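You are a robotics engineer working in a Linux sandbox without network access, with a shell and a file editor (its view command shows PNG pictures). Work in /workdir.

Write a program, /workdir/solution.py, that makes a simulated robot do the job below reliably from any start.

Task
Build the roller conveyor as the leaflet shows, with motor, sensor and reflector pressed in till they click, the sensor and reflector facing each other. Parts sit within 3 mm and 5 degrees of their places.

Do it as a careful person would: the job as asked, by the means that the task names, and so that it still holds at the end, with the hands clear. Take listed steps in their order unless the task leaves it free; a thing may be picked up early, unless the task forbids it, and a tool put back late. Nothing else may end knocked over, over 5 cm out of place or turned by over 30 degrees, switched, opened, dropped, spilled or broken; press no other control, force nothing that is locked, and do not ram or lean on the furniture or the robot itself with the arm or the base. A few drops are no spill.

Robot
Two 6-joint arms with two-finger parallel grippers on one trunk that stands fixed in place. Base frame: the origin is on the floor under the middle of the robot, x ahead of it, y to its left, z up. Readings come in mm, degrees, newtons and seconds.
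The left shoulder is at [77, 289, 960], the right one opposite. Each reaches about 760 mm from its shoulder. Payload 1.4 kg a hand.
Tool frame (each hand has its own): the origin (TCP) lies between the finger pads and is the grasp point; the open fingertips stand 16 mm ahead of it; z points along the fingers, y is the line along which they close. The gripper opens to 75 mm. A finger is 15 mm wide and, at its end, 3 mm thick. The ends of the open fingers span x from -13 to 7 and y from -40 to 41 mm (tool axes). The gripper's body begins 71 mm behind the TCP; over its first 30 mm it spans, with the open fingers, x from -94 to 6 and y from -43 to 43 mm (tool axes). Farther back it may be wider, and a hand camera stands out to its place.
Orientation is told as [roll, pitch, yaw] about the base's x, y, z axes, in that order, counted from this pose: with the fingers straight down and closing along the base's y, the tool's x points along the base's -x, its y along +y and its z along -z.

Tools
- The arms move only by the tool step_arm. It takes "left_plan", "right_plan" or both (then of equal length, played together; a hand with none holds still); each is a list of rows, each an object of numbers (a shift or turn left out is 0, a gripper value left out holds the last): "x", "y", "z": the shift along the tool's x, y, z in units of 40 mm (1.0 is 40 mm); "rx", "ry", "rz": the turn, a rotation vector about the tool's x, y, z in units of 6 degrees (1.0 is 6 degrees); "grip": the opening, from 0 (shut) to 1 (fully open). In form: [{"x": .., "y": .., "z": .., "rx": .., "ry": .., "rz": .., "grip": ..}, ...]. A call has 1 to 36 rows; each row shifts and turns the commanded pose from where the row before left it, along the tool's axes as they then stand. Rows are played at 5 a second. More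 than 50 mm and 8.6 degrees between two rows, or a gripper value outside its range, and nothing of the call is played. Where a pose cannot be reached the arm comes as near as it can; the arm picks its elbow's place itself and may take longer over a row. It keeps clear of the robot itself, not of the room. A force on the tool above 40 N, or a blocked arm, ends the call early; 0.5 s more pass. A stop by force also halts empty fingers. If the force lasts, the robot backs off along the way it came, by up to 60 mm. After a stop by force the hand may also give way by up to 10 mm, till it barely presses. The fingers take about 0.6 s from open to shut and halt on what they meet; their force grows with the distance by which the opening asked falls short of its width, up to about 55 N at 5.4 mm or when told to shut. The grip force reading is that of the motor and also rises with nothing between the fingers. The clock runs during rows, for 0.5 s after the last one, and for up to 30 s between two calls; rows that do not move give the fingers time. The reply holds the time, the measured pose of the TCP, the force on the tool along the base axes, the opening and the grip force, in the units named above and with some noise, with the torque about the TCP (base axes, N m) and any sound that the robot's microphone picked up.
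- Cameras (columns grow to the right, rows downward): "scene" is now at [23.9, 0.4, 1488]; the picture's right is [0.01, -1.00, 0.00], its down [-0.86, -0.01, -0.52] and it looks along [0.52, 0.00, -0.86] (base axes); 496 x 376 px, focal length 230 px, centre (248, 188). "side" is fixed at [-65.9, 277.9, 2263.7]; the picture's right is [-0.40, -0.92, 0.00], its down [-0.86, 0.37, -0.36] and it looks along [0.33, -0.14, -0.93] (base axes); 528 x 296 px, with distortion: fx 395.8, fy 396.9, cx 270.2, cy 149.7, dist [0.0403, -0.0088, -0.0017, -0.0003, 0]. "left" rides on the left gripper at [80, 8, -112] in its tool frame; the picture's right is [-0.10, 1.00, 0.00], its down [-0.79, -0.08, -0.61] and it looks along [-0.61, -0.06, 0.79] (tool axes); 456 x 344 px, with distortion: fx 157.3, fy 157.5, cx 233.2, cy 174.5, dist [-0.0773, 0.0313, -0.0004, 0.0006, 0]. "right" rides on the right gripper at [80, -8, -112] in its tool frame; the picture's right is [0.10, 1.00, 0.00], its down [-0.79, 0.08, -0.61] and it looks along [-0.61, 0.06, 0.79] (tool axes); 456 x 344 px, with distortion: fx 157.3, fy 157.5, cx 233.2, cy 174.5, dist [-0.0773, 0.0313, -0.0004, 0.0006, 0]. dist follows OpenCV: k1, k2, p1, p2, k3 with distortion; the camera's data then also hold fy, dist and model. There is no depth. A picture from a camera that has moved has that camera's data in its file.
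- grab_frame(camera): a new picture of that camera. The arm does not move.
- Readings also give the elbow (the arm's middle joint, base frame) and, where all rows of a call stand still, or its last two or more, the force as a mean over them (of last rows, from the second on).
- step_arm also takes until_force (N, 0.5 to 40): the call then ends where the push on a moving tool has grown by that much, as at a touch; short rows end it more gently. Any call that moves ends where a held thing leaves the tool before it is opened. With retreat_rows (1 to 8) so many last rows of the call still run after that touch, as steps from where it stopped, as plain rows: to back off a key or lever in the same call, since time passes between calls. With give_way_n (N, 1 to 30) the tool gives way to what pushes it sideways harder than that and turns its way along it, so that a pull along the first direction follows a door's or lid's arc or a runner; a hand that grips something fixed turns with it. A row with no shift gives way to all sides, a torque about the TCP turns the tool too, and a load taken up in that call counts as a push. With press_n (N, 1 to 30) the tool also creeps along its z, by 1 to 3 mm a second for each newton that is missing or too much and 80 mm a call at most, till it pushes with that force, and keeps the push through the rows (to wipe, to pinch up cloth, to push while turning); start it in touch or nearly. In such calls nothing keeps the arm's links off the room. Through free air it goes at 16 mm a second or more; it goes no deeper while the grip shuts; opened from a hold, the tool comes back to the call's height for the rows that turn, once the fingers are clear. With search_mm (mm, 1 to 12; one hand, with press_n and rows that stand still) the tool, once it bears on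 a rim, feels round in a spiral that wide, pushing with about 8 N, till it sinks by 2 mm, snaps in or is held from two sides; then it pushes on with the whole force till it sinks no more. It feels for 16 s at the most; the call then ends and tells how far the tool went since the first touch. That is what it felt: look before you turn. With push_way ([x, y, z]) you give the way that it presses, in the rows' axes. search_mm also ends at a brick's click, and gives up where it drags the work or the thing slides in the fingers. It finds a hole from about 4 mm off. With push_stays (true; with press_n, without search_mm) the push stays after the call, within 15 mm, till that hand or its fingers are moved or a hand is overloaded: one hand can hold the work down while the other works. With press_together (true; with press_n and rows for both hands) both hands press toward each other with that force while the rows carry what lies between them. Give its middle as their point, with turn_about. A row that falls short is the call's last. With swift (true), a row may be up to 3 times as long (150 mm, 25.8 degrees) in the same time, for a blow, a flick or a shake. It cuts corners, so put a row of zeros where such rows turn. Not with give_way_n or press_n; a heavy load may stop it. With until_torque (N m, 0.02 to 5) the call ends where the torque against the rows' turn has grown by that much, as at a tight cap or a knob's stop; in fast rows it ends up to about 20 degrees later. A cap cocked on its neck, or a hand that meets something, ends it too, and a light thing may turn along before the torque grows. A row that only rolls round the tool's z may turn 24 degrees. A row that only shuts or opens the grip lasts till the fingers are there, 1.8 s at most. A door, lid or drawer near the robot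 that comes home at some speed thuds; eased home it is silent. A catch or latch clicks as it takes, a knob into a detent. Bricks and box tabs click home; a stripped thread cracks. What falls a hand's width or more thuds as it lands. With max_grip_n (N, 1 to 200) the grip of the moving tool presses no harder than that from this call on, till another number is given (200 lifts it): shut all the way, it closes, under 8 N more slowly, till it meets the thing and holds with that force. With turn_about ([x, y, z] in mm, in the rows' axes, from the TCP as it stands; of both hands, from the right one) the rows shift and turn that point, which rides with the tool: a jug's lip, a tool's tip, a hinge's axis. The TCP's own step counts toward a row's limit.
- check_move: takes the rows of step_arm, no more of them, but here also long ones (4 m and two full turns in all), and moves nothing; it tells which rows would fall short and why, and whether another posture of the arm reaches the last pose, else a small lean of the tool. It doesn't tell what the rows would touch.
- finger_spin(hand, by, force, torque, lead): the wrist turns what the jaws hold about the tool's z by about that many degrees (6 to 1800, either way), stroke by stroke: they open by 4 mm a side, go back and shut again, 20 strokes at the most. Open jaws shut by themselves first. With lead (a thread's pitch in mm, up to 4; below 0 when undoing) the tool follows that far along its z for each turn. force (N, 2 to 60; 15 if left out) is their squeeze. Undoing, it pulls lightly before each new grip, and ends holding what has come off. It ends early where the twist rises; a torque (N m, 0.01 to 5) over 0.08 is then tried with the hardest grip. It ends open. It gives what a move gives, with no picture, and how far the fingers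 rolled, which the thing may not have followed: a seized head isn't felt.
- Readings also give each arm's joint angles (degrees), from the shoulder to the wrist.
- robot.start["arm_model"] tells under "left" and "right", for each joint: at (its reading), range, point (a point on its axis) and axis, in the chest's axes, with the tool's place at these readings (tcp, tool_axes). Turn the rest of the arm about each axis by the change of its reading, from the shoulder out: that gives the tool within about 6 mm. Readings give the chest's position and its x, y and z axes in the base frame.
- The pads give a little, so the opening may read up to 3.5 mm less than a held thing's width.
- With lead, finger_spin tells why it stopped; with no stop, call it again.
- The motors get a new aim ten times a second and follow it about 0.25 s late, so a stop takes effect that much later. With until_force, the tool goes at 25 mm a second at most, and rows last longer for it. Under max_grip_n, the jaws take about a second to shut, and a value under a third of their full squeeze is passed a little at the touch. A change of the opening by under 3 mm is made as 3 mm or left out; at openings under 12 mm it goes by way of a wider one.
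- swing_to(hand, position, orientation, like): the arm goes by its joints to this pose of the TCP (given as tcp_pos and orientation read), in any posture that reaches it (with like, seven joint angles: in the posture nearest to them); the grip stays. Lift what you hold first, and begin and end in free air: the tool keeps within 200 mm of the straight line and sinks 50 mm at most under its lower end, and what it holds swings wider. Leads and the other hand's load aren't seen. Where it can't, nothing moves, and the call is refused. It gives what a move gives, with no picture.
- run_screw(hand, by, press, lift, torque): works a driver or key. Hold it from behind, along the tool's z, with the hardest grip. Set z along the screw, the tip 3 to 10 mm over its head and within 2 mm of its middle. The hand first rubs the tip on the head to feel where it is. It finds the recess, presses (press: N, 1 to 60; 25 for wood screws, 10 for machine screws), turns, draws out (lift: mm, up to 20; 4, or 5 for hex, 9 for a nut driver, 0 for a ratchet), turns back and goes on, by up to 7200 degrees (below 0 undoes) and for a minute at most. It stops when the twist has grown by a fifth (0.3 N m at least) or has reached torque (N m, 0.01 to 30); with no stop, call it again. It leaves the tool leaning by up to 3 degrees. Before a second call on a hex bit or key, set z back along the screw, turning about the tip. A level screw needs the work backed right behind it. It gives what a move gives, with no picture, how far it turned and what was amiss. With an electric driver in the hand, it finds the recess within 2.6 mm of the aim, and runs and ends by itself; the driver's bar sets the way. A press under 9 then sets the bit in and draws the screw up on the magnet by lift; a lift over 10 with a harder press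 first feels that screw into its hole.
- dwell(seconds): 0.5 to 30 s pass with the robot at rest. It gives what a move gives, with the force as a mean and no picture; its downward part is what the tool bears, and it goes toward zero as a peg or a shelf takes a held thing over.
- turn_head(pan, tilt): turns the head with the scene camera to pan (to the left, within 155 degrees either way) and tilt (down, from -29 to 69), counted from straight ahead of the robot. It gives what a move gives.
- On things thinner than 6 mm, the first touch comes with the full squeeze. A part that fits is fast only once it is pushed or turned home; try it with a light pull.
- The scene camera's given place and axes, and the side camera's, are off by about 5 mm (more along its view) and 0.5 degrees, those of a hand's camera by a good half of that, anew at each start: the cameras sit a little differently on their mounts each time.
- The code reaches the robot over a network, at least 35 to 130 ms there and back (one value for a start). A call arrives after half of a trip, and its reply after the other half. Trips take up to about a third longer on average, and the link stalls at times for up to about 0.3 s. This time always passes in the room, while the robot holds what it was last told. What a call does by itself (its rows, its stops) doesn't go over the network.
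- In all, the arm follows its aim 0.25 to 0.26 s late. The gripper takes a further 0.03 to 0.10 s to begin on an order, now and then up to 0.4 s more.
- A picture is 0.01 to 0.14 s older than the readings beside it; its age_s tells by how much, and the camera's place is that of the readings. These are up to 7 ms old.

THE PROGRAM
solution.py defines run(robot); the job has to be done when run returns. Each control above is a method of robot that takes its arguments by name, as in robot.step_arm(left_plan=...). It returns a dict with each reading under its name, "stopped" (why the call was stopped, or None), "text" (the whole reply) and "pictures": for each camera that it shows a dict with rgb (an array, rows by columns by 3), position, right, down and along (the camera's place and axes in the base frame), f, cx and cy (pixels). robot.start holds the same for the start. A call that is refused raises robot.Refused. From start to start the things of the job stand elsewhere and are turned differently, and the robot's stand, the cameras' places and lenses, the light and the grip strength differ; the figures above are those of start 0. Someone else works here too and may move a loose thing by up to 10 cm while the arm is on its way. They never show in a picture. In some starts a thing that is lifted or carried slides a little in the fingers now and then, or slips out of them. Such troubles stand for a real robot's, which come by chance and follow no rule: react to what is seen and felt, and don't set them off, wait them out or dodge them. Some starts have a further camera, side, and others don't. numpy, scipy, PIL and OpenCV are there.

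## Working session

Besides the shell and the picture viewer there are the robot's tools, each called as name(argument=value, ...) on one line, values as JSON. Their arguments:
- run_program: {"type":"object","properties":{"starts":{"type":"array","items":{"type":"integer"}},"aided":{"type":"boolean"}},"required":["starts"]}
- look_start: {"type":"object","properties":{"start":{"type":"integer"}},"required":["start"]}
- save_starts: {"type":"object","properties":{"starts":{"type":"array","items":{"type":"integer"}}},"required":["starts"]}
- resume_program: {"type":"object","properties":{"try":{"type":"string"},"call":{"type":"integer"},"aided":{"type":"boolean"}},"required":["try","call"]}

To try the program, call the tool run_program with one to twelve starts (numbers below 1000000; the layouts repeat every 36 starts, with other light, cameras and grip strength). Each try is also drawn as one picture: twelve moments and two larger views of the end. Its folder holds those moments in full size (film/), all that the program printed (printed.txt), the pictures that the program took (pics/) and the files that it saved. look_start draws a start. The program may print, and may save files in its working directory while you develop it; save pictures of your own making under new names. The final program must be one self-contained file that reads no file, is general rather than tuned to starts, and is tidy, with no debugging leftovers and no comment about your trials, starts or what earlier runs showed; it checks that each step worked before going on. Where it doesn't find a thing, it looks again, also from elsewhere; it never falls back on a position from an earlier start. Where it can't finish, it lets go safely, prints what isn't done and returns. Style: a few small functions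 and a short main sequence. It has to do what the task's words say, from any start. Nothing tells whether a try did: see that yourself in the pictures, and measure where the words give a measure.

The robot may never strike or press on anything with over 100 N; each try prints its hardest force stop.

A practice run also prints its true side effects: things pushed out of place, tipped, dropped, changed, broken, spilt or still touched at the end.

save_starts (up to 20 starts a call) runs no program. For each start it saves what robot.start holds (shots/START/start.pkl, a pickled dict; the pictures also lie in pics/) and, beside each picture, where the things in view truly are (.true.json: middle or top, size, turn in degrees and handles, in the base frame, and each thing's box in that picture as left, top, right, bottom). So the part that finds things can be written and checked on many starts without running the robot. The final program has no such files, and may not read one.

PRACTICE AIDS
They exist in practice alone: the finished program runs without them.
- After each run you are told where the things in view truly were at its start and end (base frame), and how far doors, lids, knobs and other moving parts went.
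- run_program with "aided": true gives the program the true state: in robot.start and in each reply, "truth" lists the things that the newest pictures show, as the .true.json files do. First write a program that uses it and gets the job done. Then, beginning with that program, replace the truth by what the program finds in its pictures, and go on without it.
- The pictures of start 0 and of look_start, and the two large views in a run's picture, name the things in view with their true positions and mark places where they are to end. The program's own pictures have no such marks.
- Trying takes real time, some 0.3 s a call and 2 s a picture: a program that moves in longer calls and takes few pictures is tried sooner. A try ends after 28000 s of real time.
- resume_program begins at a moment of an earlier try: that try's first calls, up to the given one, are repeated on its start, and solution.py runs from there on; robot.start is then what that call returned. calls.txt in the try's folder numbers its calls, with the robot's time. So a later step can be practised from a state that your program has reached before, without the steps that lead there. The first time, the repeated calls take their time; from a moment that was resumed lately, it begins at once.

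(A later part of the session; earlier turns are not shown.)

```bash
cd /workdir; wc -l src/*.py; cat solution.py
```

```text
    69 src/p1_base.py
   174 src/p2_arm.py
   281 src/p3_shapes.py
   216 src/p4_plan.py
   142 src/p5_vision.py
   296 src/p6_hand.py
   248 src/p7_find.py
   206 src/p8_cell.py
   654 src/p9_work.py
  2286 total
import sys; sys.path.insert(0,'/workdir/dev')
def run(robot):
    from harness import job
    job(robot,troubles=8)
```

```bash
cd /workdir; cat src/p1_base.py src/p3_shapes.py src/p4_plan.py
```

```text
"""Build the roller conveyor of the leaflet with two arms and their hand cameras."""
import contextlib
import copy
import functools
import itertools
import re
from collections import namedtuple

import cv2
import numpy as np
from numpy.linalg import inv, norm

cv2.setNumThreads(1)

TABLE = 740.0
DOWN = np.diag([-1.0, 1.0, -1.0, 1.0])     # tool axes with the fingers straight down


class Trouble(Exception):
    """A step did not work."""


# ---------------------------------------------------------------- poses (4 x 4, mm and degrees)

def shift(x=0.0, y=0.0, z=0.0):
    x, y, z = np.broadcast_arrays(x, y, z)
    T = np.tile(np.eye(4), x.shape + (1, 1))
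    T[..., :3, 3] = np.stack([x, y, z], -1)
    return T


def turn(axis, degrees):
    a = np.radians(degrees)
    i, j = ('xyz'.index(axis) + 1) % 3, ('xyz'.index(axis) + 2) % 3
    T = np.tile(np.eye(4), np.shape(a) + (1, 1))
    T[..., i, i] = T[..., j, j] = np.cos(a)
    T[..., j, i], T[..., i, j] = np.sin(a), -np.sin(a)
    return T


def flat(x, y, z, yaw):
    return shift(x, y, z) @ turn('z', yaw)


def twist(v):
    """The pose of a small motion: shift in mm, rotation vector in radians."""
    T = shift(*v[:3])
    T[:3, :3] = cv2.Rodrigues(np.array(v[3:], float))[0]
    return T


def untwist(T):
    return np.r_[T[:3, 3], cv2.Rodrigues(np.ascontiguousarray(T[:3, :3]))[0].ravel()]


def apply(T, points):
    return points @ np.swapaxes(T[..., :3, :3], -1, -2) + T[..., None, :3, 3]


def yaw_of(T):
    return np.degrees(np.arctan2(T[..., 1, 0], T[..., 0, 0]))


def gap(A, B):
    """How far apart two poses are, in mm and in degrees."""
    d = untwist(inv(A) @ B)
    return norm(d[:3]), np.degrees(norm(d[3:]))


# ---------------------------------------------------------------- shapes of the things

class Solid:
    """A convex polygon drawn out along an axis."""

    def __init__(self, colour, polygon, low, high, axis=2, smooth=False):
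        polygon = np.array(polygon, np.float32)
        polygon = polygon if cv2.contourArea(polygon, True) > 0 else polygon[::-1]
        e = np.eye(3)[axis]
        ring = polygon @ np.eye(3)[[(axis + 1) % 3, (axis + 2) % 3]]
        A, B = ring + low * e, ring + high * e
        N = np.cross(np.roll(ring, -1, 0) - ring, e)
        N /= norm(N, axis=1)[:, None]
        self.colour, self.corners, self.axis = colour, np.r_[A, B], e
        self.planes = np.r_[np.c_[N, (N * A).sum(1)], [np.r_[e, high], np.r_[-e, -low]]]
        self.edges = []      # two ends, the normals of the two faces, whether it shows only as an outline
        for i in range(len(N)):
            self.edges += [(A[i - 1], A[i], N[i - 1], -e, False), (B[i - 1], B[i], N[i - 1], e, False),
                           (A[i], B[i], N[i - 1], N[i], smooth)]

    def holds(self, points, slack=0.0):
        return (points @ self.planes[:, :3].T - self.planes[:, 3]).max(1) < slack

    def patches(self, step):
        """Rows of [point, normal, area] spread over the faces."""
        for plane in self.planes:
            n = plane[:3]
            u = np.roll(self.axis, 1) if abs(n @ self.axis) > 0.5 else self.axis
            axes = np.array([u, np.cross(n, u)])
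            face = self.corners[np.abs(self.corners @ n - plane[3]) < 1e-3] @ axes.T
            size = np.ptp(face, axis=0)
            counts = np.ceil(size / step).astype(int)
            cells = (np.array(list(np.ndindex(*counts))) + 0.5) * size / counts + face.min(0)
            for point in cells @ axes + n * plane[3]:
                if self.holds(point[None], 1e-3)[0]:
                    yield np.r_[point, n, (size / counts).prod()]


def box(colour, x, y, z):
    """Each extent is a pair of bounds or a half width."""
    (x0, x1), (y0, y1) = [(-v, v) if np.isscalar(v) else v for v in (x, y)]
    return Solid(colour, [(x0, y0), (x1, y0), (x1, y1), (x0, y1)], *z)


def circle(a, b, radius, count):
    t = np.arange(count) * 2 * np.pi / count
    return np.c_[np.cos(t), np.sin(t)] * radius * (1 + (np.pi / count) ** 2 / 4) + (a, b)


def rod(colour, a, b, radius, low, high, axis=2, count=8):
    return Solid(colour, circle(a, b, radius, count), low, high, axis, smooth=True)


def socket(colour, x, y, outer, wall, z):
    (x0, x1), (y0, y1) = (x - outer[0], x + outer[0]), (y - outer[1], y + outer[1])
    return ([box(colour, (x0, x1), span, z) for span in ((y0, y0 + wall), (y1 - wall, y1))]
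            + [box(colour, span, (y0 + wall, y1 - wall), z) for span in ((x0, x0 + wall), (x1 - wall, x1))])


def hole(x, y, z, radius):
    """The edges round a hole in a level face."""
    points, up = np.c_[circle(x, y, radius, 10), np.full(10, z)], np.array([0, 0, 1.0])
    return [(points[i - 1], points[i], up, up, False) for i in range(10)]


class Shape:
    """Points along the edges and on the faces of some solids, to be compared with pictures."""

    def __init__(self, solids, marks=(), step=5.0):
        self.solids = solids
        self.corners = np.concatenate([s.corners for s in solids])
        self.middle = (self.corners.min(0) + self.corners.max(0)) / 2
        self.radius = norm(self.corners - self.middle, axis=1).max()
        rows = []
        for a, b, n1, n2, smooth in [e for s in solids for e in s.edges] + list(marks):
            length = norm(b - a)
            count = max(1, round(length / step))
            rows += [np.r_[a + (b - a) * (k + 0.5) / count, (b - a) / length, n1, n2, smooth, length / count]
                     for k in range(count)]
        rows = np.array(rows)
        P, t, n1, n2 = (rows[:, i:i + 3] for i in (0, 3, 6, 9))
        bend = (n1 * n2).sum(1)[:, None]
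        across = [(m * bend - n) / np.sqrt(np.maximum(1 - bend ** 2, 1e-9)) for m, n in ((n1, n2), (n2, n1))]
        first, second = self.holds(P + 0.05 * (n1 + across[0])), self.holds(P + 0.05 * (n2 + across[1]))
        ahead = self.holds(P + 0.05 * (n1 + n2))
        keep = (~first & ~second & ~ahead) | ((first ^ second) & ahead & (rows[:, 12] == 0))
        self.points, self.tangents, self.normals = P[keep], t[keep], np.stack([n1, n2])[:, keep]
        self.smooth, self.lengths, self.drawn = rows[keep, 12] > 0, rows[keep, 13], bend[keep, 0] > 0.999
        faces = [(row, s.colour) for s in solids for row in s.patches(step if step < 4 else 2 * step)]
        faces = [(row, colour) for row, colour in faces if not self.holds(row[None, :3] + 0.05 * row[3:6])[0]]
        self.patches, self.colours = np.array([f[0] for f in faces]), np.array([f[1] for f in faces])

    def holds(self, points):
        return np.any([s.holds(points) for s in self.solids], 0)

    def hides(self, eye, points, grow=-0.08):
        """Which points the solids hide from the eye, all in the shape's frame."""
        hidden = np.zeros(len(points), bool)
        for solid in self.solids:
            N, d = solid.planes[:, :3], solid.planes[:, 3:] + grow
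            here, there = N @ points.T - d, (N @ eye)[:, None] - d
            t = here / (here - there + 1e-12)
            enter = np.where(here > 0, np.where(there > 0, 2, t), 0).max(0)
            hidden |= enter < np.where((here <= 0) & (there > 0), t, 1).min(0)
        return hidden


def bed_shape():
    solids = [box('slate', 140, 105, (-7.5, 0))]
    solids += [rod('steel', x, y, 2.5, 0, 12.6) for x in (-80, 80) for y in (-61, 61)]
    solids += socket('red', 40, 88, (10.5, 10.5), 3, (0, 12.2)) + socket('blue', 40, -88, (10.5, 10.5), 3, (0, 12.2))
    return Shape(solids + socket('steel', -80, 0, (17.6, 23.7), 2.4, (0, 4.6)))


def frame_shape():
    cuts = [(-106, 2.4)] + [(x, 3.4) for x in SLOTS] + [(106, 2.4)]
    ends = [-120] + [x + s * w for x, w in cuts for s in (-1, 1)] + [120]
    teeth = [Solid('steel', [(42.7, a), (55.1, a), (58.3, a + 2), (58.3, b - 2), (55.1, b), (42.7, b)], -3, 3, axis=1)
             for a, b in zip(ends[::2], ends[1::2])]
    pins = [rod('steel', x, 0, 2.5, 58.3, 69.7) for x in (-60, 60)]
    return Shape([box('steel', 120, 3, (0, 42.7)), box('steel', 120, (3, 26), (0, 5))] + teeth + pins,
                 hole(-80, 15, 5, 3.6) + hole(80, 15, 5, 3.6))


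def roller_shape(colour):
    return Shape([rod(colour, 0, 0, 11, -40.5, 40.5, axis=0, count=16)]
                 + [rod('steel', 0, 0, 2.5, *span, axis=0) for span in ((-52, -40.5), (40.5, 52))], step=4)


def motor_shape():
    return Shape([box('black', 20, 14, (0, 30)), box('steel', 11, 14.1, (8.6, 30.1)),
                  rod('orange', 0, 21, 13, 25, 37, axis=0, count=16)], step=3)


def post_shape(*head):
    return Shape([box('steel', 7, 7, (0, 10)), box('steel', 12, 12, (10, 14)), box('steel', 7, 7, (14, 74)), *head], step=3)


def leaflet_shape():
    face = np.array([(0, 0), (265, 135), (264, 137), (-1, 2)])
    return Shape([Solid('paper', face, -210, 210, axis=1)], step=12)


def grasps(width, points, pitches, spins=(0, 180), facing=np.eye(4)):
    """Tool poses on a part, with the pads' middle at these (x, z), each with its width and its cost."""
    return [(facing @ shift(x, 0, z) @ turn('z', spin) @ turn('y', pitch) @ DOWN @ shift(z=-PAD), width,
             extra + (min(abs(pitch), 45) / 30) ** 2)
            for x, z, extra in points for spin in spins for pitch in pitches]


def sideways(width, height, points, sides=(-90, 90)):
    """Grasps on the top and the bottom of a part that has fallen on its side."""
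    return [g for side in sides for g in grasps(width, points, PITCHES, facing=shift(z=height) @ turn('x', side))]


def give(leans, skews=(0,), lean_cost=1.0):
    """Leans and skews of the hand which a part follows as the fingers shut, cheapest first, with their cost."""
    return sorted([(lean, skew, lean_cost * (lean / 12) ** 2 + (skew / 12) ** 2 + bool(lean or skew))
                   for lean in leans for skew in skews], key=lambda option: option[2])


def tipped(degrees, half_width):
    """A part's pose on one of its long bottom edges, from which it falls flat, and the cost of that."""
    edge = shift(y=-np.sign(degrees) * half_width)
    return edge @ turn('x', degrees) @ inv(edge), (degrees / 15) ** 2


def lying(axis, *angles):
    """Poses of a post that has fallen over and lies on its collar."""
    return [shift(z=12) @ turn(axis, angle) @ shift(z=-12) for angle in angles]


class Kind:
    """What all things of one sort share. Parts lie along their x; posts face along it."""

    def __init__(self, name, shape, bulk, grips=(), slack=give([0]), rests=(np.eye(4),), tips=(), half_turn=False):
        self.name, self.shape, self.slack, self.rests, self.half_turn = name, shape, slack, rests, half_turn
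        self.tips = [(np.eye(4), 0), *tips]
        self.twins = [np.eye(4)] + [turn('z', 180)] * (not half_turn)      # turns after which it looks much the same
        self.falls = []                          # further poses in which it may lie after a fall
        self.marking = ()                        # the light and the dark colour that tell these apart
        self.bulk = np.array(bulk, float)        # rounded boxes: middle, half size, radius
        self.balls = np.c_[shape.points[::4], np.zeros(len(shape.points[::4]))]
        self.grips, self.widths, self.costs = [np.array(v) for v in zip(*grips)] or [None] * 3


MOUNT_POSE = shift(z=820)
PAD = 8.0                                        # the pads' middle lies this far ahead of the TCP
SLOTS = [-80, -40, 0, 40, 80]
PITCHES = [-50, -42, -34, -26, -18, -9, 0, 12, 24, 34]
ALL_ROUND = range(-180, 180, 9)
LEANS, SKEWS = [0, -10, 10, -20, 20, -30, 30], [0, -15, 15, -30, 30]
STEEP_PITCHES = [-66, -58] + PITCHES + [44]
SHAFT_GRASPS = [(tool @ shift(z=-4), width, cost) for tool, width, cost in
                grasps(14, [(0, 55, 1)], STEEP_PITCHES[:4] + [-130, -110, -90, -76, 76, 90, 110, 130], (0, 90, 180, 270))]
POST_BULK = [(0, 0, 37, 7, 7, 37, 0), (0, 0, 12, 12, 12, 2, 0)]

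BED = Kind('bed', bed_shape(), [(0, 0, -15, 140, 105, 15, 0), (40, 88, 6, 10.5, 10.5, 6, 0),
                                (40, -88, 6, 10.5, 10.5, 6, 0), (-80, 0, 2, 17.6, 23.7, 2.6, 0)]
           + [(x, y, 6, 0, 0, 6, 2.5) for x in (-80, 80) for y in (-61, 61)],
           [g for y in (-88, 88) for g in grasps(21, [(0, 12, 0)], PITCHES[:4], (0, 90, 180, 270), shift(40, y))],
           rests=[shift(z=11.3)])
LEAFLET = Kind('leaflet', leaflet_shape(), [(100 + z / 4, 0, z + 13, 100 - z / 4, 212, 14, 0) for z in range(0, 260, 27)])
MOUNT = Kind('mount', Shape([box('black', 160, 430, (0, 70))], step=60), [(0, 0, 35, 165, 430, 38, 0)])
CRADLE = Kind('cradle', Shape([box('wood', 115, 35, (0, 9))], step=7), [(0, 0, 6, 115, 35, 6.5, 0)], half_turn=True)
STAND = Kind('stand', Shape([box('wood', 60, 25, (0, 8))]), [(0, 0, 4, 60, 25, 4, 0), (0, 0, 9, 44, 12, 9, 0)],
             half_turn=True)
FRAME = Kind('side frame', frame_shape(),
             [(0, 0, 29.5, 120, 3, 29.5, 0), (0, 14.5, 2.5, 120, 11.5, 2.5, 0)]
             + [(x, 0, 63, 0, 0, 4.5, 2.5) for x in (-60, 60)],
             grasps(6, [(x, 40, (x / 40) ** 2) for x in (0, -20, 20, -55, 55, -95, 95)], PITCHES)
             + sideways(5, 2.5, [(-30, 17, 0), (30, 17, 0)], [-90])
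             + sideways(58.3, 29, [(x, z, z / 2) for x in (-20, 20) for z in (2, 6)], [90])
             + grasps(64.5, [(-20, 10, 4), (20, 10, 4)], PITCHES, facing=shift(0, 16.4, 31) @ turn('x', 110.2)),
             give(LEANS, SKEWS))
RAIL = Kind('guide rail', Shape([box('yellow', 95, 7, (0, 16))] + [rod('hole', x, 0, 3, -0.1, 16.1) for x in (-60, 60)],
                                hole(-60, 0, 16.1, 3) + hole(60, 0, 16.1, 3)),
            [(0, 0, 8, 95, 7, 8, 0)],
            grasps(14, [(x, z, (x / 30) ** 2 + 2 * (z > 11)) for x in (0, -30, 30, -70, 70) for z in (11, 14)], PITCHES)
            + sideways(16, 8, [(-45, 3, 0), (45, 3, 0)]),
            give(LEANS, SKEWS), half_turn=True)
ROLLERS = ROLLER, DRIVE_ROLLER = tuple(
    Kind(name, roller_shape(colour), [(0, 0, 0, 34, 0, 0, 11), (0, 0, 0, 50, 0, 0, 2.5)],
         grasps(22, [(x, z, (x / 15) ** 2 + (z / 3) ** 2) for x in (0, -25, 25) for z in (0, 2.5, 4.5)], PITCHES),
         give(LEANS + [-38, 38], SKEWS + [-45, 45], 0.5), [shift(z=11)], [tipped(a, 0) for a in (-20, 20)], True)
    for name, colour in (('steel roller', 'steel'), ('drive roller', 'green')))
STOP = Kind('end stop', Shape([box('red', 56, 1.8, (14, 59.8)), box('red', 41.4, 7, (0, 14)),
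                               box('black', 30, 5.5, (42, 60))], step=4),
            [(0, 0, 37, 56, 2, 23, 0), (0, 0, 7, 41.5, 7, 7, 0), (0, 0, 51, 30, 5.5, 9, 0)],
            grasps(11, [(x, 50, (x / 15) ** 2) for x in (0, -18, 18)], PITCHES) + grasps(3.6, [(-47, 50, 9), (47, 50, 9)], PITCHES)
            + sideways(60, 30, [(-21, 3, 0), (21, 3, 0)]), give(LEANS, SKEWS), half_turn=True)
MOTOR = Kind('motor', motor_shape(), [(0, 0, 15, 20, 14, 15, 0), (31, 0, 21, 3, 8, 8, 4)],
             grasps(28, [(0, 20, 0)], STEEP_PITCHES)
             + grasps(57, [(0, 0, 1)], ALL_ROUND, facing=flat(8.5, 0, 19, 90))
             + [g for s in (-90, 90) for g in grasps(30, [(0, 3, 0), (0, 8.5, 4)], STEEP_PITCHES, facing=shift(z=15) @ turn('x', s))],
< truncated lines 305-310 >
...+ [(1, 0, 89, 14, 10, 15, 0)],
              grasps(20, [(0, 88, 0)], STEEP_PITCHES) + SHAFT_GRASPS
              + grasps(27, [(0.5, 92, 1)], STEEP_PITCHES, (90, 270)), give([0, -6, 6]),
              [np.eye(4)] + lying('x', -91.3, 91.3) + lying('y', -89.3, 88.5))
REFLECTOR = Kind('reflector', post_shape(box('black', 5, 14, (74, 104)), box('red', (5, 7), 13, (75, 103))),
                 POST_BULK + [(1, 0, 89, 6, 14, 15, 0)],
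                 grasps(28, [(0, 88, 0.5)], STEEP_PITCHES) + SHAFT_GRASPS
                 + grasps(12, [(1, 88, 0)], STEEP_PITCHES, (90, 270)), give([0, -6, 6]),
                 [np.eye(4)] + lying('x', -88.3, 88.3) + lying('y', -94.4, 93.2))
FRAME.falls = [shift(z=3) @ turn('x', 90), shift(z=26.1) @ turn('x', -110.2)]
STOP.falls = [shift(z=7) @ turn('x', angle) for angle in (-91.7, 91.7)]
RAIL.falls = [shift(z=7) @ turn('x', angle) for angle in (-90, 90)]
POSTS = SENSOR, REFLECTOR
LEAFLET.twins, MOTOR.twins = [np.eye(4)], [shift(z=15) @ turn('x', a) @ shift(z=-15) for a in (0, 90, 180, 270)]
MOTOR.marking, SENSOR.marking, REFLECTOR.marking = ('steel', 'black'), ('paper', 'blue'), ('red', 'black')
RAIL.marking = 'yellow', 'hole'


class Thing:
    def __init__(self, kind, pose):
        self.kind, self.pose = kind, pose
        self.fitted = False
        self.belief = float(kind in (BED, LEAFLET, MOUNT))      # that it is there: a clear view from near by makes it 1
        self.votes = 0.0         # for each of its twins, from close views
        self.failed = []         # grasps that did not work on it
        self.tries = 0           # how often it has been lowered onto its seat

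    @property
    def sure(self):
        return self.belief > 0

    @property
    def middle(self):
        return apply(self.pose, self.kind.shape.middle[None])[0]

    def spots(self, count=12):
        """Some points spread over the thing."""
        points = self.kind.shape.points
        return apply(self.pose, points[np.linspace(0, len(points) - 1, count).astype(int)])


# ---------------------------------------------------------------- where a hand can go

Bulk = namedtuple('Bulk', 'bulk')
FINGER = [(14.5, -7, 3), (8, -12, 4.3), (0, -16, 5.7), (-11, -24, 7.7), (-23, -35, 12.5), (-36, -49, 18), (-48, -72, 23)]
SWEPT = 6.0                                      # room, in mm, that the bulky parts of an arm keep


def finger_balls(opening):
    """Balls [x, y, z, radius] that fill the fingers; FINGER holds their z, back edge and thickness."""
    balls = np.array([(x, side, z, thick / 2) for z, back, thick in FINGER for side in (-1, 1)
                      for x in np.linspace(back + thick / 2, 5.5 - thick / 2, int((5 - back) / max(thick, 7)) + 2)])
    balls = np.tile(balls, np.shape(opening) + (1, 1))
    balls[..., 1] *= np.expand_dims(opening, -1) / 2 + balls[..., 3]
    return balls


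BODY_BALLS = np.array([(x, y, z, 13) for x in range(-84, 0, 20) for y in (-32, -11, 11, 32) for z in (-68, -92)]
                      + [(80, 0, -112, 20), (55, 0, -120, 14), (30, 0, -120, 14), (-44, 0, -130, 45)], float)
BULKY = 7 + len(BODY_BALLS)                      # so many of an arm's balls are not its fingers'


def moved(T, balls):
    centres = apply(T, balls[..., :3])
    return np.concatenate([centres, np.broadcast_to(balls[..., 3:], centres.shape[:-1] + (1,))], -1)


def arm_balls(chain, q, opening):
    """Balls that fill the arm from the elbow to the fingertips."""
    F = chain.frames(q)
    links = [moved(F[..., 2, :, :], np.array([(x, 0, 60.0, 45) for x in range(60, 250, 45)])),
             moved(F[..., 4, :, :], np.array([(0, 0, 0.0, 42), (45, 0, 0, 38)])), moved(F[..., 6, :, :], BODY_BALLS)]
    links = np.concatenate(links, -2) + [0, 0, 0, SWEPT]
    return np.concatenate([links, moved(F[..., 6, :, :], finger_balls(opening))], -2)


def clearance(balls, things, floor=TABLE):
    """The least gap from each set of balls to the table and these things, if it is under 60 mm."""
    P, r = balls[..., :3].reshape(-1, 3), balls[..., 3].ravel()
    gaps = np.minimum(P[:, 2] - floor - r, 60)
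    for thing in things:
        local, bulk = apply(inv(thing.pose), P), thing.kind.bulk
        reach = (np.abs(bulk[:, :3]) + bulk[:, 3:6] + bulk[:, 6:]).max(0)
        near = np.flatnonzero((np.abs(local) - reach).max(1) - r < gaps)
        for box in bulk:
            d = np.abs(local[near] - box[:3]) - box[3:6]
            gaps[near] = np.minimum(gaps[near], norm(np.maximum(d, 0), axis=1) + np.minimum(d.max(1), 0) - box[6] - r[near])
    return gaps.reshape(balls.shape[:-1]).min(-1)


def screened(eyes, points, things):
    """The share of these points that the things' bulk hides from each eye."""
    hidden = np.zeros((len(eyes), len(points)), bool)
    for thing in things:
        a, b = apply(inv(thing.pose), eyes)[:, None], apply(inv(thing.pose), points)
        for box in thing.kind.bulk:
            t = np.array([(box[:3] + side * (box[3:6] + 0.8 * box[6]) - a) / (b - a + 1e-9) for side in (-1, 1)])
            hidden |= np.maximum(t.min(0).max(-1), 0) < np.minimum(t.max(0).min(-1), 0.98)
    return hidden.mean(1)


GUARDED = np.array([(91, 9, -122, 20, 0), (0, 18, -57, 24, 1), (-36, 0, -52, 53, 0), (-80, 21, -78, 37, 0), (-79, 4, -64, 38, 1),
                    (-1, -4, 9, 25, 1), (1, 7, -29, 24, 1), (-52, 0, -125, 47, 0)], float)      # balls; some ride on a finger
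KEEP_OUT = Thing(Bulk(np.array([(0, 0, 827, 147, 430, 27, 0)])), np.eye(4))


def off_mount(arm, q, openings):
    """The gap between a hand and the robot's mount by the robot's own reckoning. It refuses to close that."""
    balls = GUARDED[:, :4] + np.multiply.outer(np.outer(openings / 2, GUARDED[:, 4]), [0, 1, 0, 0])
    return clearance(moved(arm.model.pose(arm.as_read(q)), np.hstack([balls, balls * [1, -1, 1, 1]])), [KEEP_OUT], 0)


def strain(chain, q):
    """Grows as joints come near their limits or the arm gets straight; infinite beyond."""
    low = np.maximum(chain.low + 5, [-100, -35, -66, -180, -70, -180])
    room = np.minimum(q - low, np.minimum(chain.high - 5, [100, 100, 80, 0, 70, 180]) - q)
    cost = np.maximum(1 - room / [18, 18, 21, 18, 18, 18], 0) ** 2 @ [4, 4, 24, 4, 4, 4] + (q[..., 5] / 120) ** 2 / 2
    return np.where((room > 0).all(-1), cost, np.inf)


def effort(arm, poses, openings, things, safety=0.8, slope=0.62):
    """The cost of having the tool at these poses: strain, and nearness to things."""
    q = arm.chain.solve(poses).reshape(-1, 6)
    openings = np.broadcast_to(openings, poses.shape[:-2]).ravel()
    cost = strain(arm.chain, q)
    cost[np.abs(poses[..., 2, 1]).ravel() > slope] = np.inf      # one finger would be under the part
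    reached = np.flatnonzero(np.isfinite(cost))
    shaky = [t for t in things if t.kind in (FRAME, STOP, *POSTS) and not t.fitted]
    for some in np.split(reached, range(500, len(reached), 500)):
        balls = arm_balls(arm.chain, q[some], openings[some])
        gaps = clearance(balls, things) - safety
        cost[some] += np.where(gaps > -3, 3 * np.maximum(1 - gaps / 4.2, 0) ** 2 - 12 * np.minimum(gaps, 0), np.inf)
        some, bulky = some[gaps > -3], balls[gaps > -3, :BULKY]
        way_down = np.hstack([bulky + [0, 0, height, 0] for height in (0, 30, 60)])
        cost[some] += 18 * np.maximum(1 - clearance(way_down, shaky, 0) / 22, 0) ** 2
        some = some[(bulky[..., 0] - bulky[..., 3]).min(1) < 230]
        way_down = arm.chain.solve(shift(z=np.array([0, 40, 80]))[:, None] @ poses.reshape(-1, 4, 4)[some])
        cost[some] += 14 * np.fmax(1 - np.fmin.reduce(off_mount(arm, way_down, openings[some])) / 15, 0) ** 2
    return cost.reshape(poses.shape[:-2])


# ---------------------------------------------------------------- which grasp takes a part to its place

REGRASP, HAND_OVER = 6.0, 30.0                   # the costs of setting a part down again and of passing it to the other hand

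Take = namedtuple('Take', 'cost arm grasp tool opening')


def opened(width, margin):
    return np.minimum(width + 2 * margin, 75)


def best_take(arms, part, after, things, slack=None):
    """The cheapest way to grasp the part, given what each arm and grasp will cost afterwards."""
    kind, best = part.kind, Take(np.inf, arms[0], 0, None, None)
    exact, fitted = part.pose @ kind.grips, [t for t in things if t.fitted and norm(t.middle - part.middle) < 250]
    pads = exact @ shift(z=PAD)
    about = flat(*pads[:, :3, 3].T, np.degrees(np.arctan2(pads[:, 0, 1], -pads[:, 1, 1])))
    drawbacks = kind.costs + 8 * screened((exact @ shift(80, 0, -112))[:, :3, 3], part.spots(), things)
    np.add.at(drawbacks, part.failed, 3)
    for lean, skew, extra in slack or kind.slack:
        tools = about @ turn('z', skew) @ turn('x', lean) @ inv(about) @ exact
        for (arm, later), (margin, penalty) in itertools.product(zip(arms, after), ((10, 0), (5, 1))):
            cost = later + drawbacks + extra + penalty
            worth = np.flatnonzero(cost < best.cost)
            wide = opened(kind.widths[worth], margin + abs(skew) / 3 + abs(lean) / 5)
            cost = cost[worth] + effort(arm, tools[worth], wide, things + [part])
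            for opening in np.linspace(wide, kind.widths[worth], 4)[1:]:
                cost[clearance(moved(tools[worth], finger_balls(opening)), fitted, 0) < -2] = np.inf
            if (cost < best.cost).any():
                i = cost.argmin()
                best = Take(cost[i], arm, worth[i], tools[worth[i]], wide[i])
    return best


def put_costs(arms, kind, places, things):
    """The cost of letting go at each of these poses of the part, by place, arm and grasp."""
    return np.stack([effort(arm, places[:, None] @ kind.grips, opened(kind.widths, 4), things) for arm in arms], 1)


def free_places(part, things, rim):
    """Poses in which the part could be set down: for each turn and each strip of the table, where there is most room."""
    x, y = np.moveaxis(np.mgrid[250:601:25, -475:575:25], 0, -1).reshape(-1, 7, 6, 2).swapaxes(0, 1).reshape(7, -1, 2).T
    planes, balls, places = Solid('table', rim[::20, :2], 0, 1).planes[:-2], part.kind.balls, [np.zeros((0, 4, 4))]
    rests = [r for r in part.kind.rests if r[2, 2] > 0.9 or r[2, 2] > part.pose[2, 2] - 0.5 and norm(r[2, :3] - part.pose[2, :3]) < 1.7]
    for rest, yaw in itertools.product(rests, range(0, 360, 30)):
        poses = flat(x, y, TABLE, yaw) @ rest
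        spread = moved(poses, balls[::len(balls) // 24])
        room = clearance(spread, things, 0)
        inside = (planes[:, 3] - apply(poses, balls[::len(balls) // 12, :3]) @ planes[:, :3].T).min((-1, -2))
        worth = np.where((room > 18) & (inside > 35), room + np.minimum(inside, 80) / 4 - np.hypot(x - 370, y) / 8, -np.inf)
        places.append(poses[worth.argmax(0), np.arange(7)][np.isfinite(worth.max(0))])
    return np.concatenate(places)


class Plan:
    """What it costs to bring a part to one of its seats, from each way of holding it."""

    def __init__(self, cell, part, seats, entry):
        self.arms, self.things, self.rim = cell.arms, cell.besides(part), cell.rim
        self.part, self.seats, self.entry = part, seats, entry
        grips, openings = part.kind.grips, opened(part.kind.widths, 4)
        self.seated = np.array([self.seating(arm, grips, openings).min(0) for arm in self.arms])

    def seating(self, arm, tools, openings, safety=0.8):
        """The cost of putting the part in, by seat and grasp."""
        poses = self.seats[:, None] @ tools
        above = arm.chain.solve(shift(z=self.entry) @ poses)
        loose = 4 * (openings > 50)      # held by its ends, a part may roll in the fingers
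        hidden = screened((poses @ arm.mount)[..., :3, 3].reshape(-1, 3), Thing(self.part.kind, self.seats[0]).spots(), self.things)
        blind = 30 * np.maximum(hidden.reshape(above.shape[:-1]) - 0.55, 0)
        return effort(arm, poses, openings, self.things, safety) + strain(arm.chain, above) / 2 + loose + blind

    def detours(self):
        """Poses for letting go over the table, the cost of going on from each, and the cost of that way by grasp."""
        kind, spots = self.part.kind, free_places(self.part, self.things, self.rim)
        again = put_costs(self.arms, kind, spots, self.things) + kind.costs + REGRASP
        places = np.concatenate([spots @ tip for tip, _ in kind.tips])
        extra = np.repeat([cost for _, cost in kind.tips], len(spots))
        puts, held = put_costs(self.arms, kind, places, self.things), np.inf
        for _ in range(3):
            onward = np.tile((again + np.minimum(held, self.seated)).min((1, 2)), len(kind.tips)) + extra
            held = (puts + onward[:, None, None]).min(0, initial=np.inf)
        return places, onward, held

    def take(self, without=None):
        """The grasp to begin with: one that also suits a seat, or else one that leads there by way of the table."""
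        things = [t for t in self.things if t is not without]
        take = best_take(self.arms, self.part, self.seated, things)
        if take.cost > REGRASP + 3:
            take = best_take(self.arms, self.part, np.minimum(self.seated, self.detours[2]), things)
        if take.cost > HAND_OVER and self.part.kind.falls and self.part.pose[2, 2] < 0.9:
            take = min(take, best_take(self.arms, self.part, (HAND_OVER, HAND_OVER), things), key=lambda t: t.cost)
        return take

    def meeting(self, arm):
        """A pose in the air in which the other hand can best take the part from this one, and its grasp."""
        kind, other = self.part.kind, arm.partner
        x, y, z, yaw, roll = (v.ravel() for v in np.meshgrid((330, 420), (-90, 0, 90), (110, 170), range(0, 360, 20), (-55, -40, 40, 55)))
        poses = flat(x, y, TABLE + z, yaw) @ turn('x', roll)
        giving = effort(arm, poses @ inv(arm.hold), arm.width, self.things, 15, 0.85) + z / 60
        giving[clearance(moved(poses, kind.balls[::4]), self.things) < 25] = np.inf
        onward = np.minimum(self.seated, self.detours[2])[self.arms.index(other)] + kind.costs
        useful, best = np.flatnonzero(np.isfinite(onward)), (np.inf, None, None)
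        for i in np.argsort(giving)[:60]:
            if giving[i] < best[0]:
                tools, body = poses[i] @ kind.grips[useful], arm.body([arm.chain.solve(poses[i] @ inv(arm.hold))])
                cost = giving[i] + onward[useful] + effort(other, tools, 50, self.things, 15, 0.85)
                cost += strain(other.chain, other.chain.solve(tools @ shift(z=-60)))
                for j in np.flatnonzero(cost < best[0]):
                    room = clearance(arm_balls(other.chain, other.chain.solve(tools[j]), 50), [body], 0)
                    best = min(best, (cost[j] + 40 * (1 - room / 60) ** 2, i, useful[j]))
        note('meeting', best[0])  #dbg
        if np.isinf(best[0]):
            raise Trouble(f'no way to pass the {kind.name} to the other hand')
        return poses[best[1]], best[2]
```

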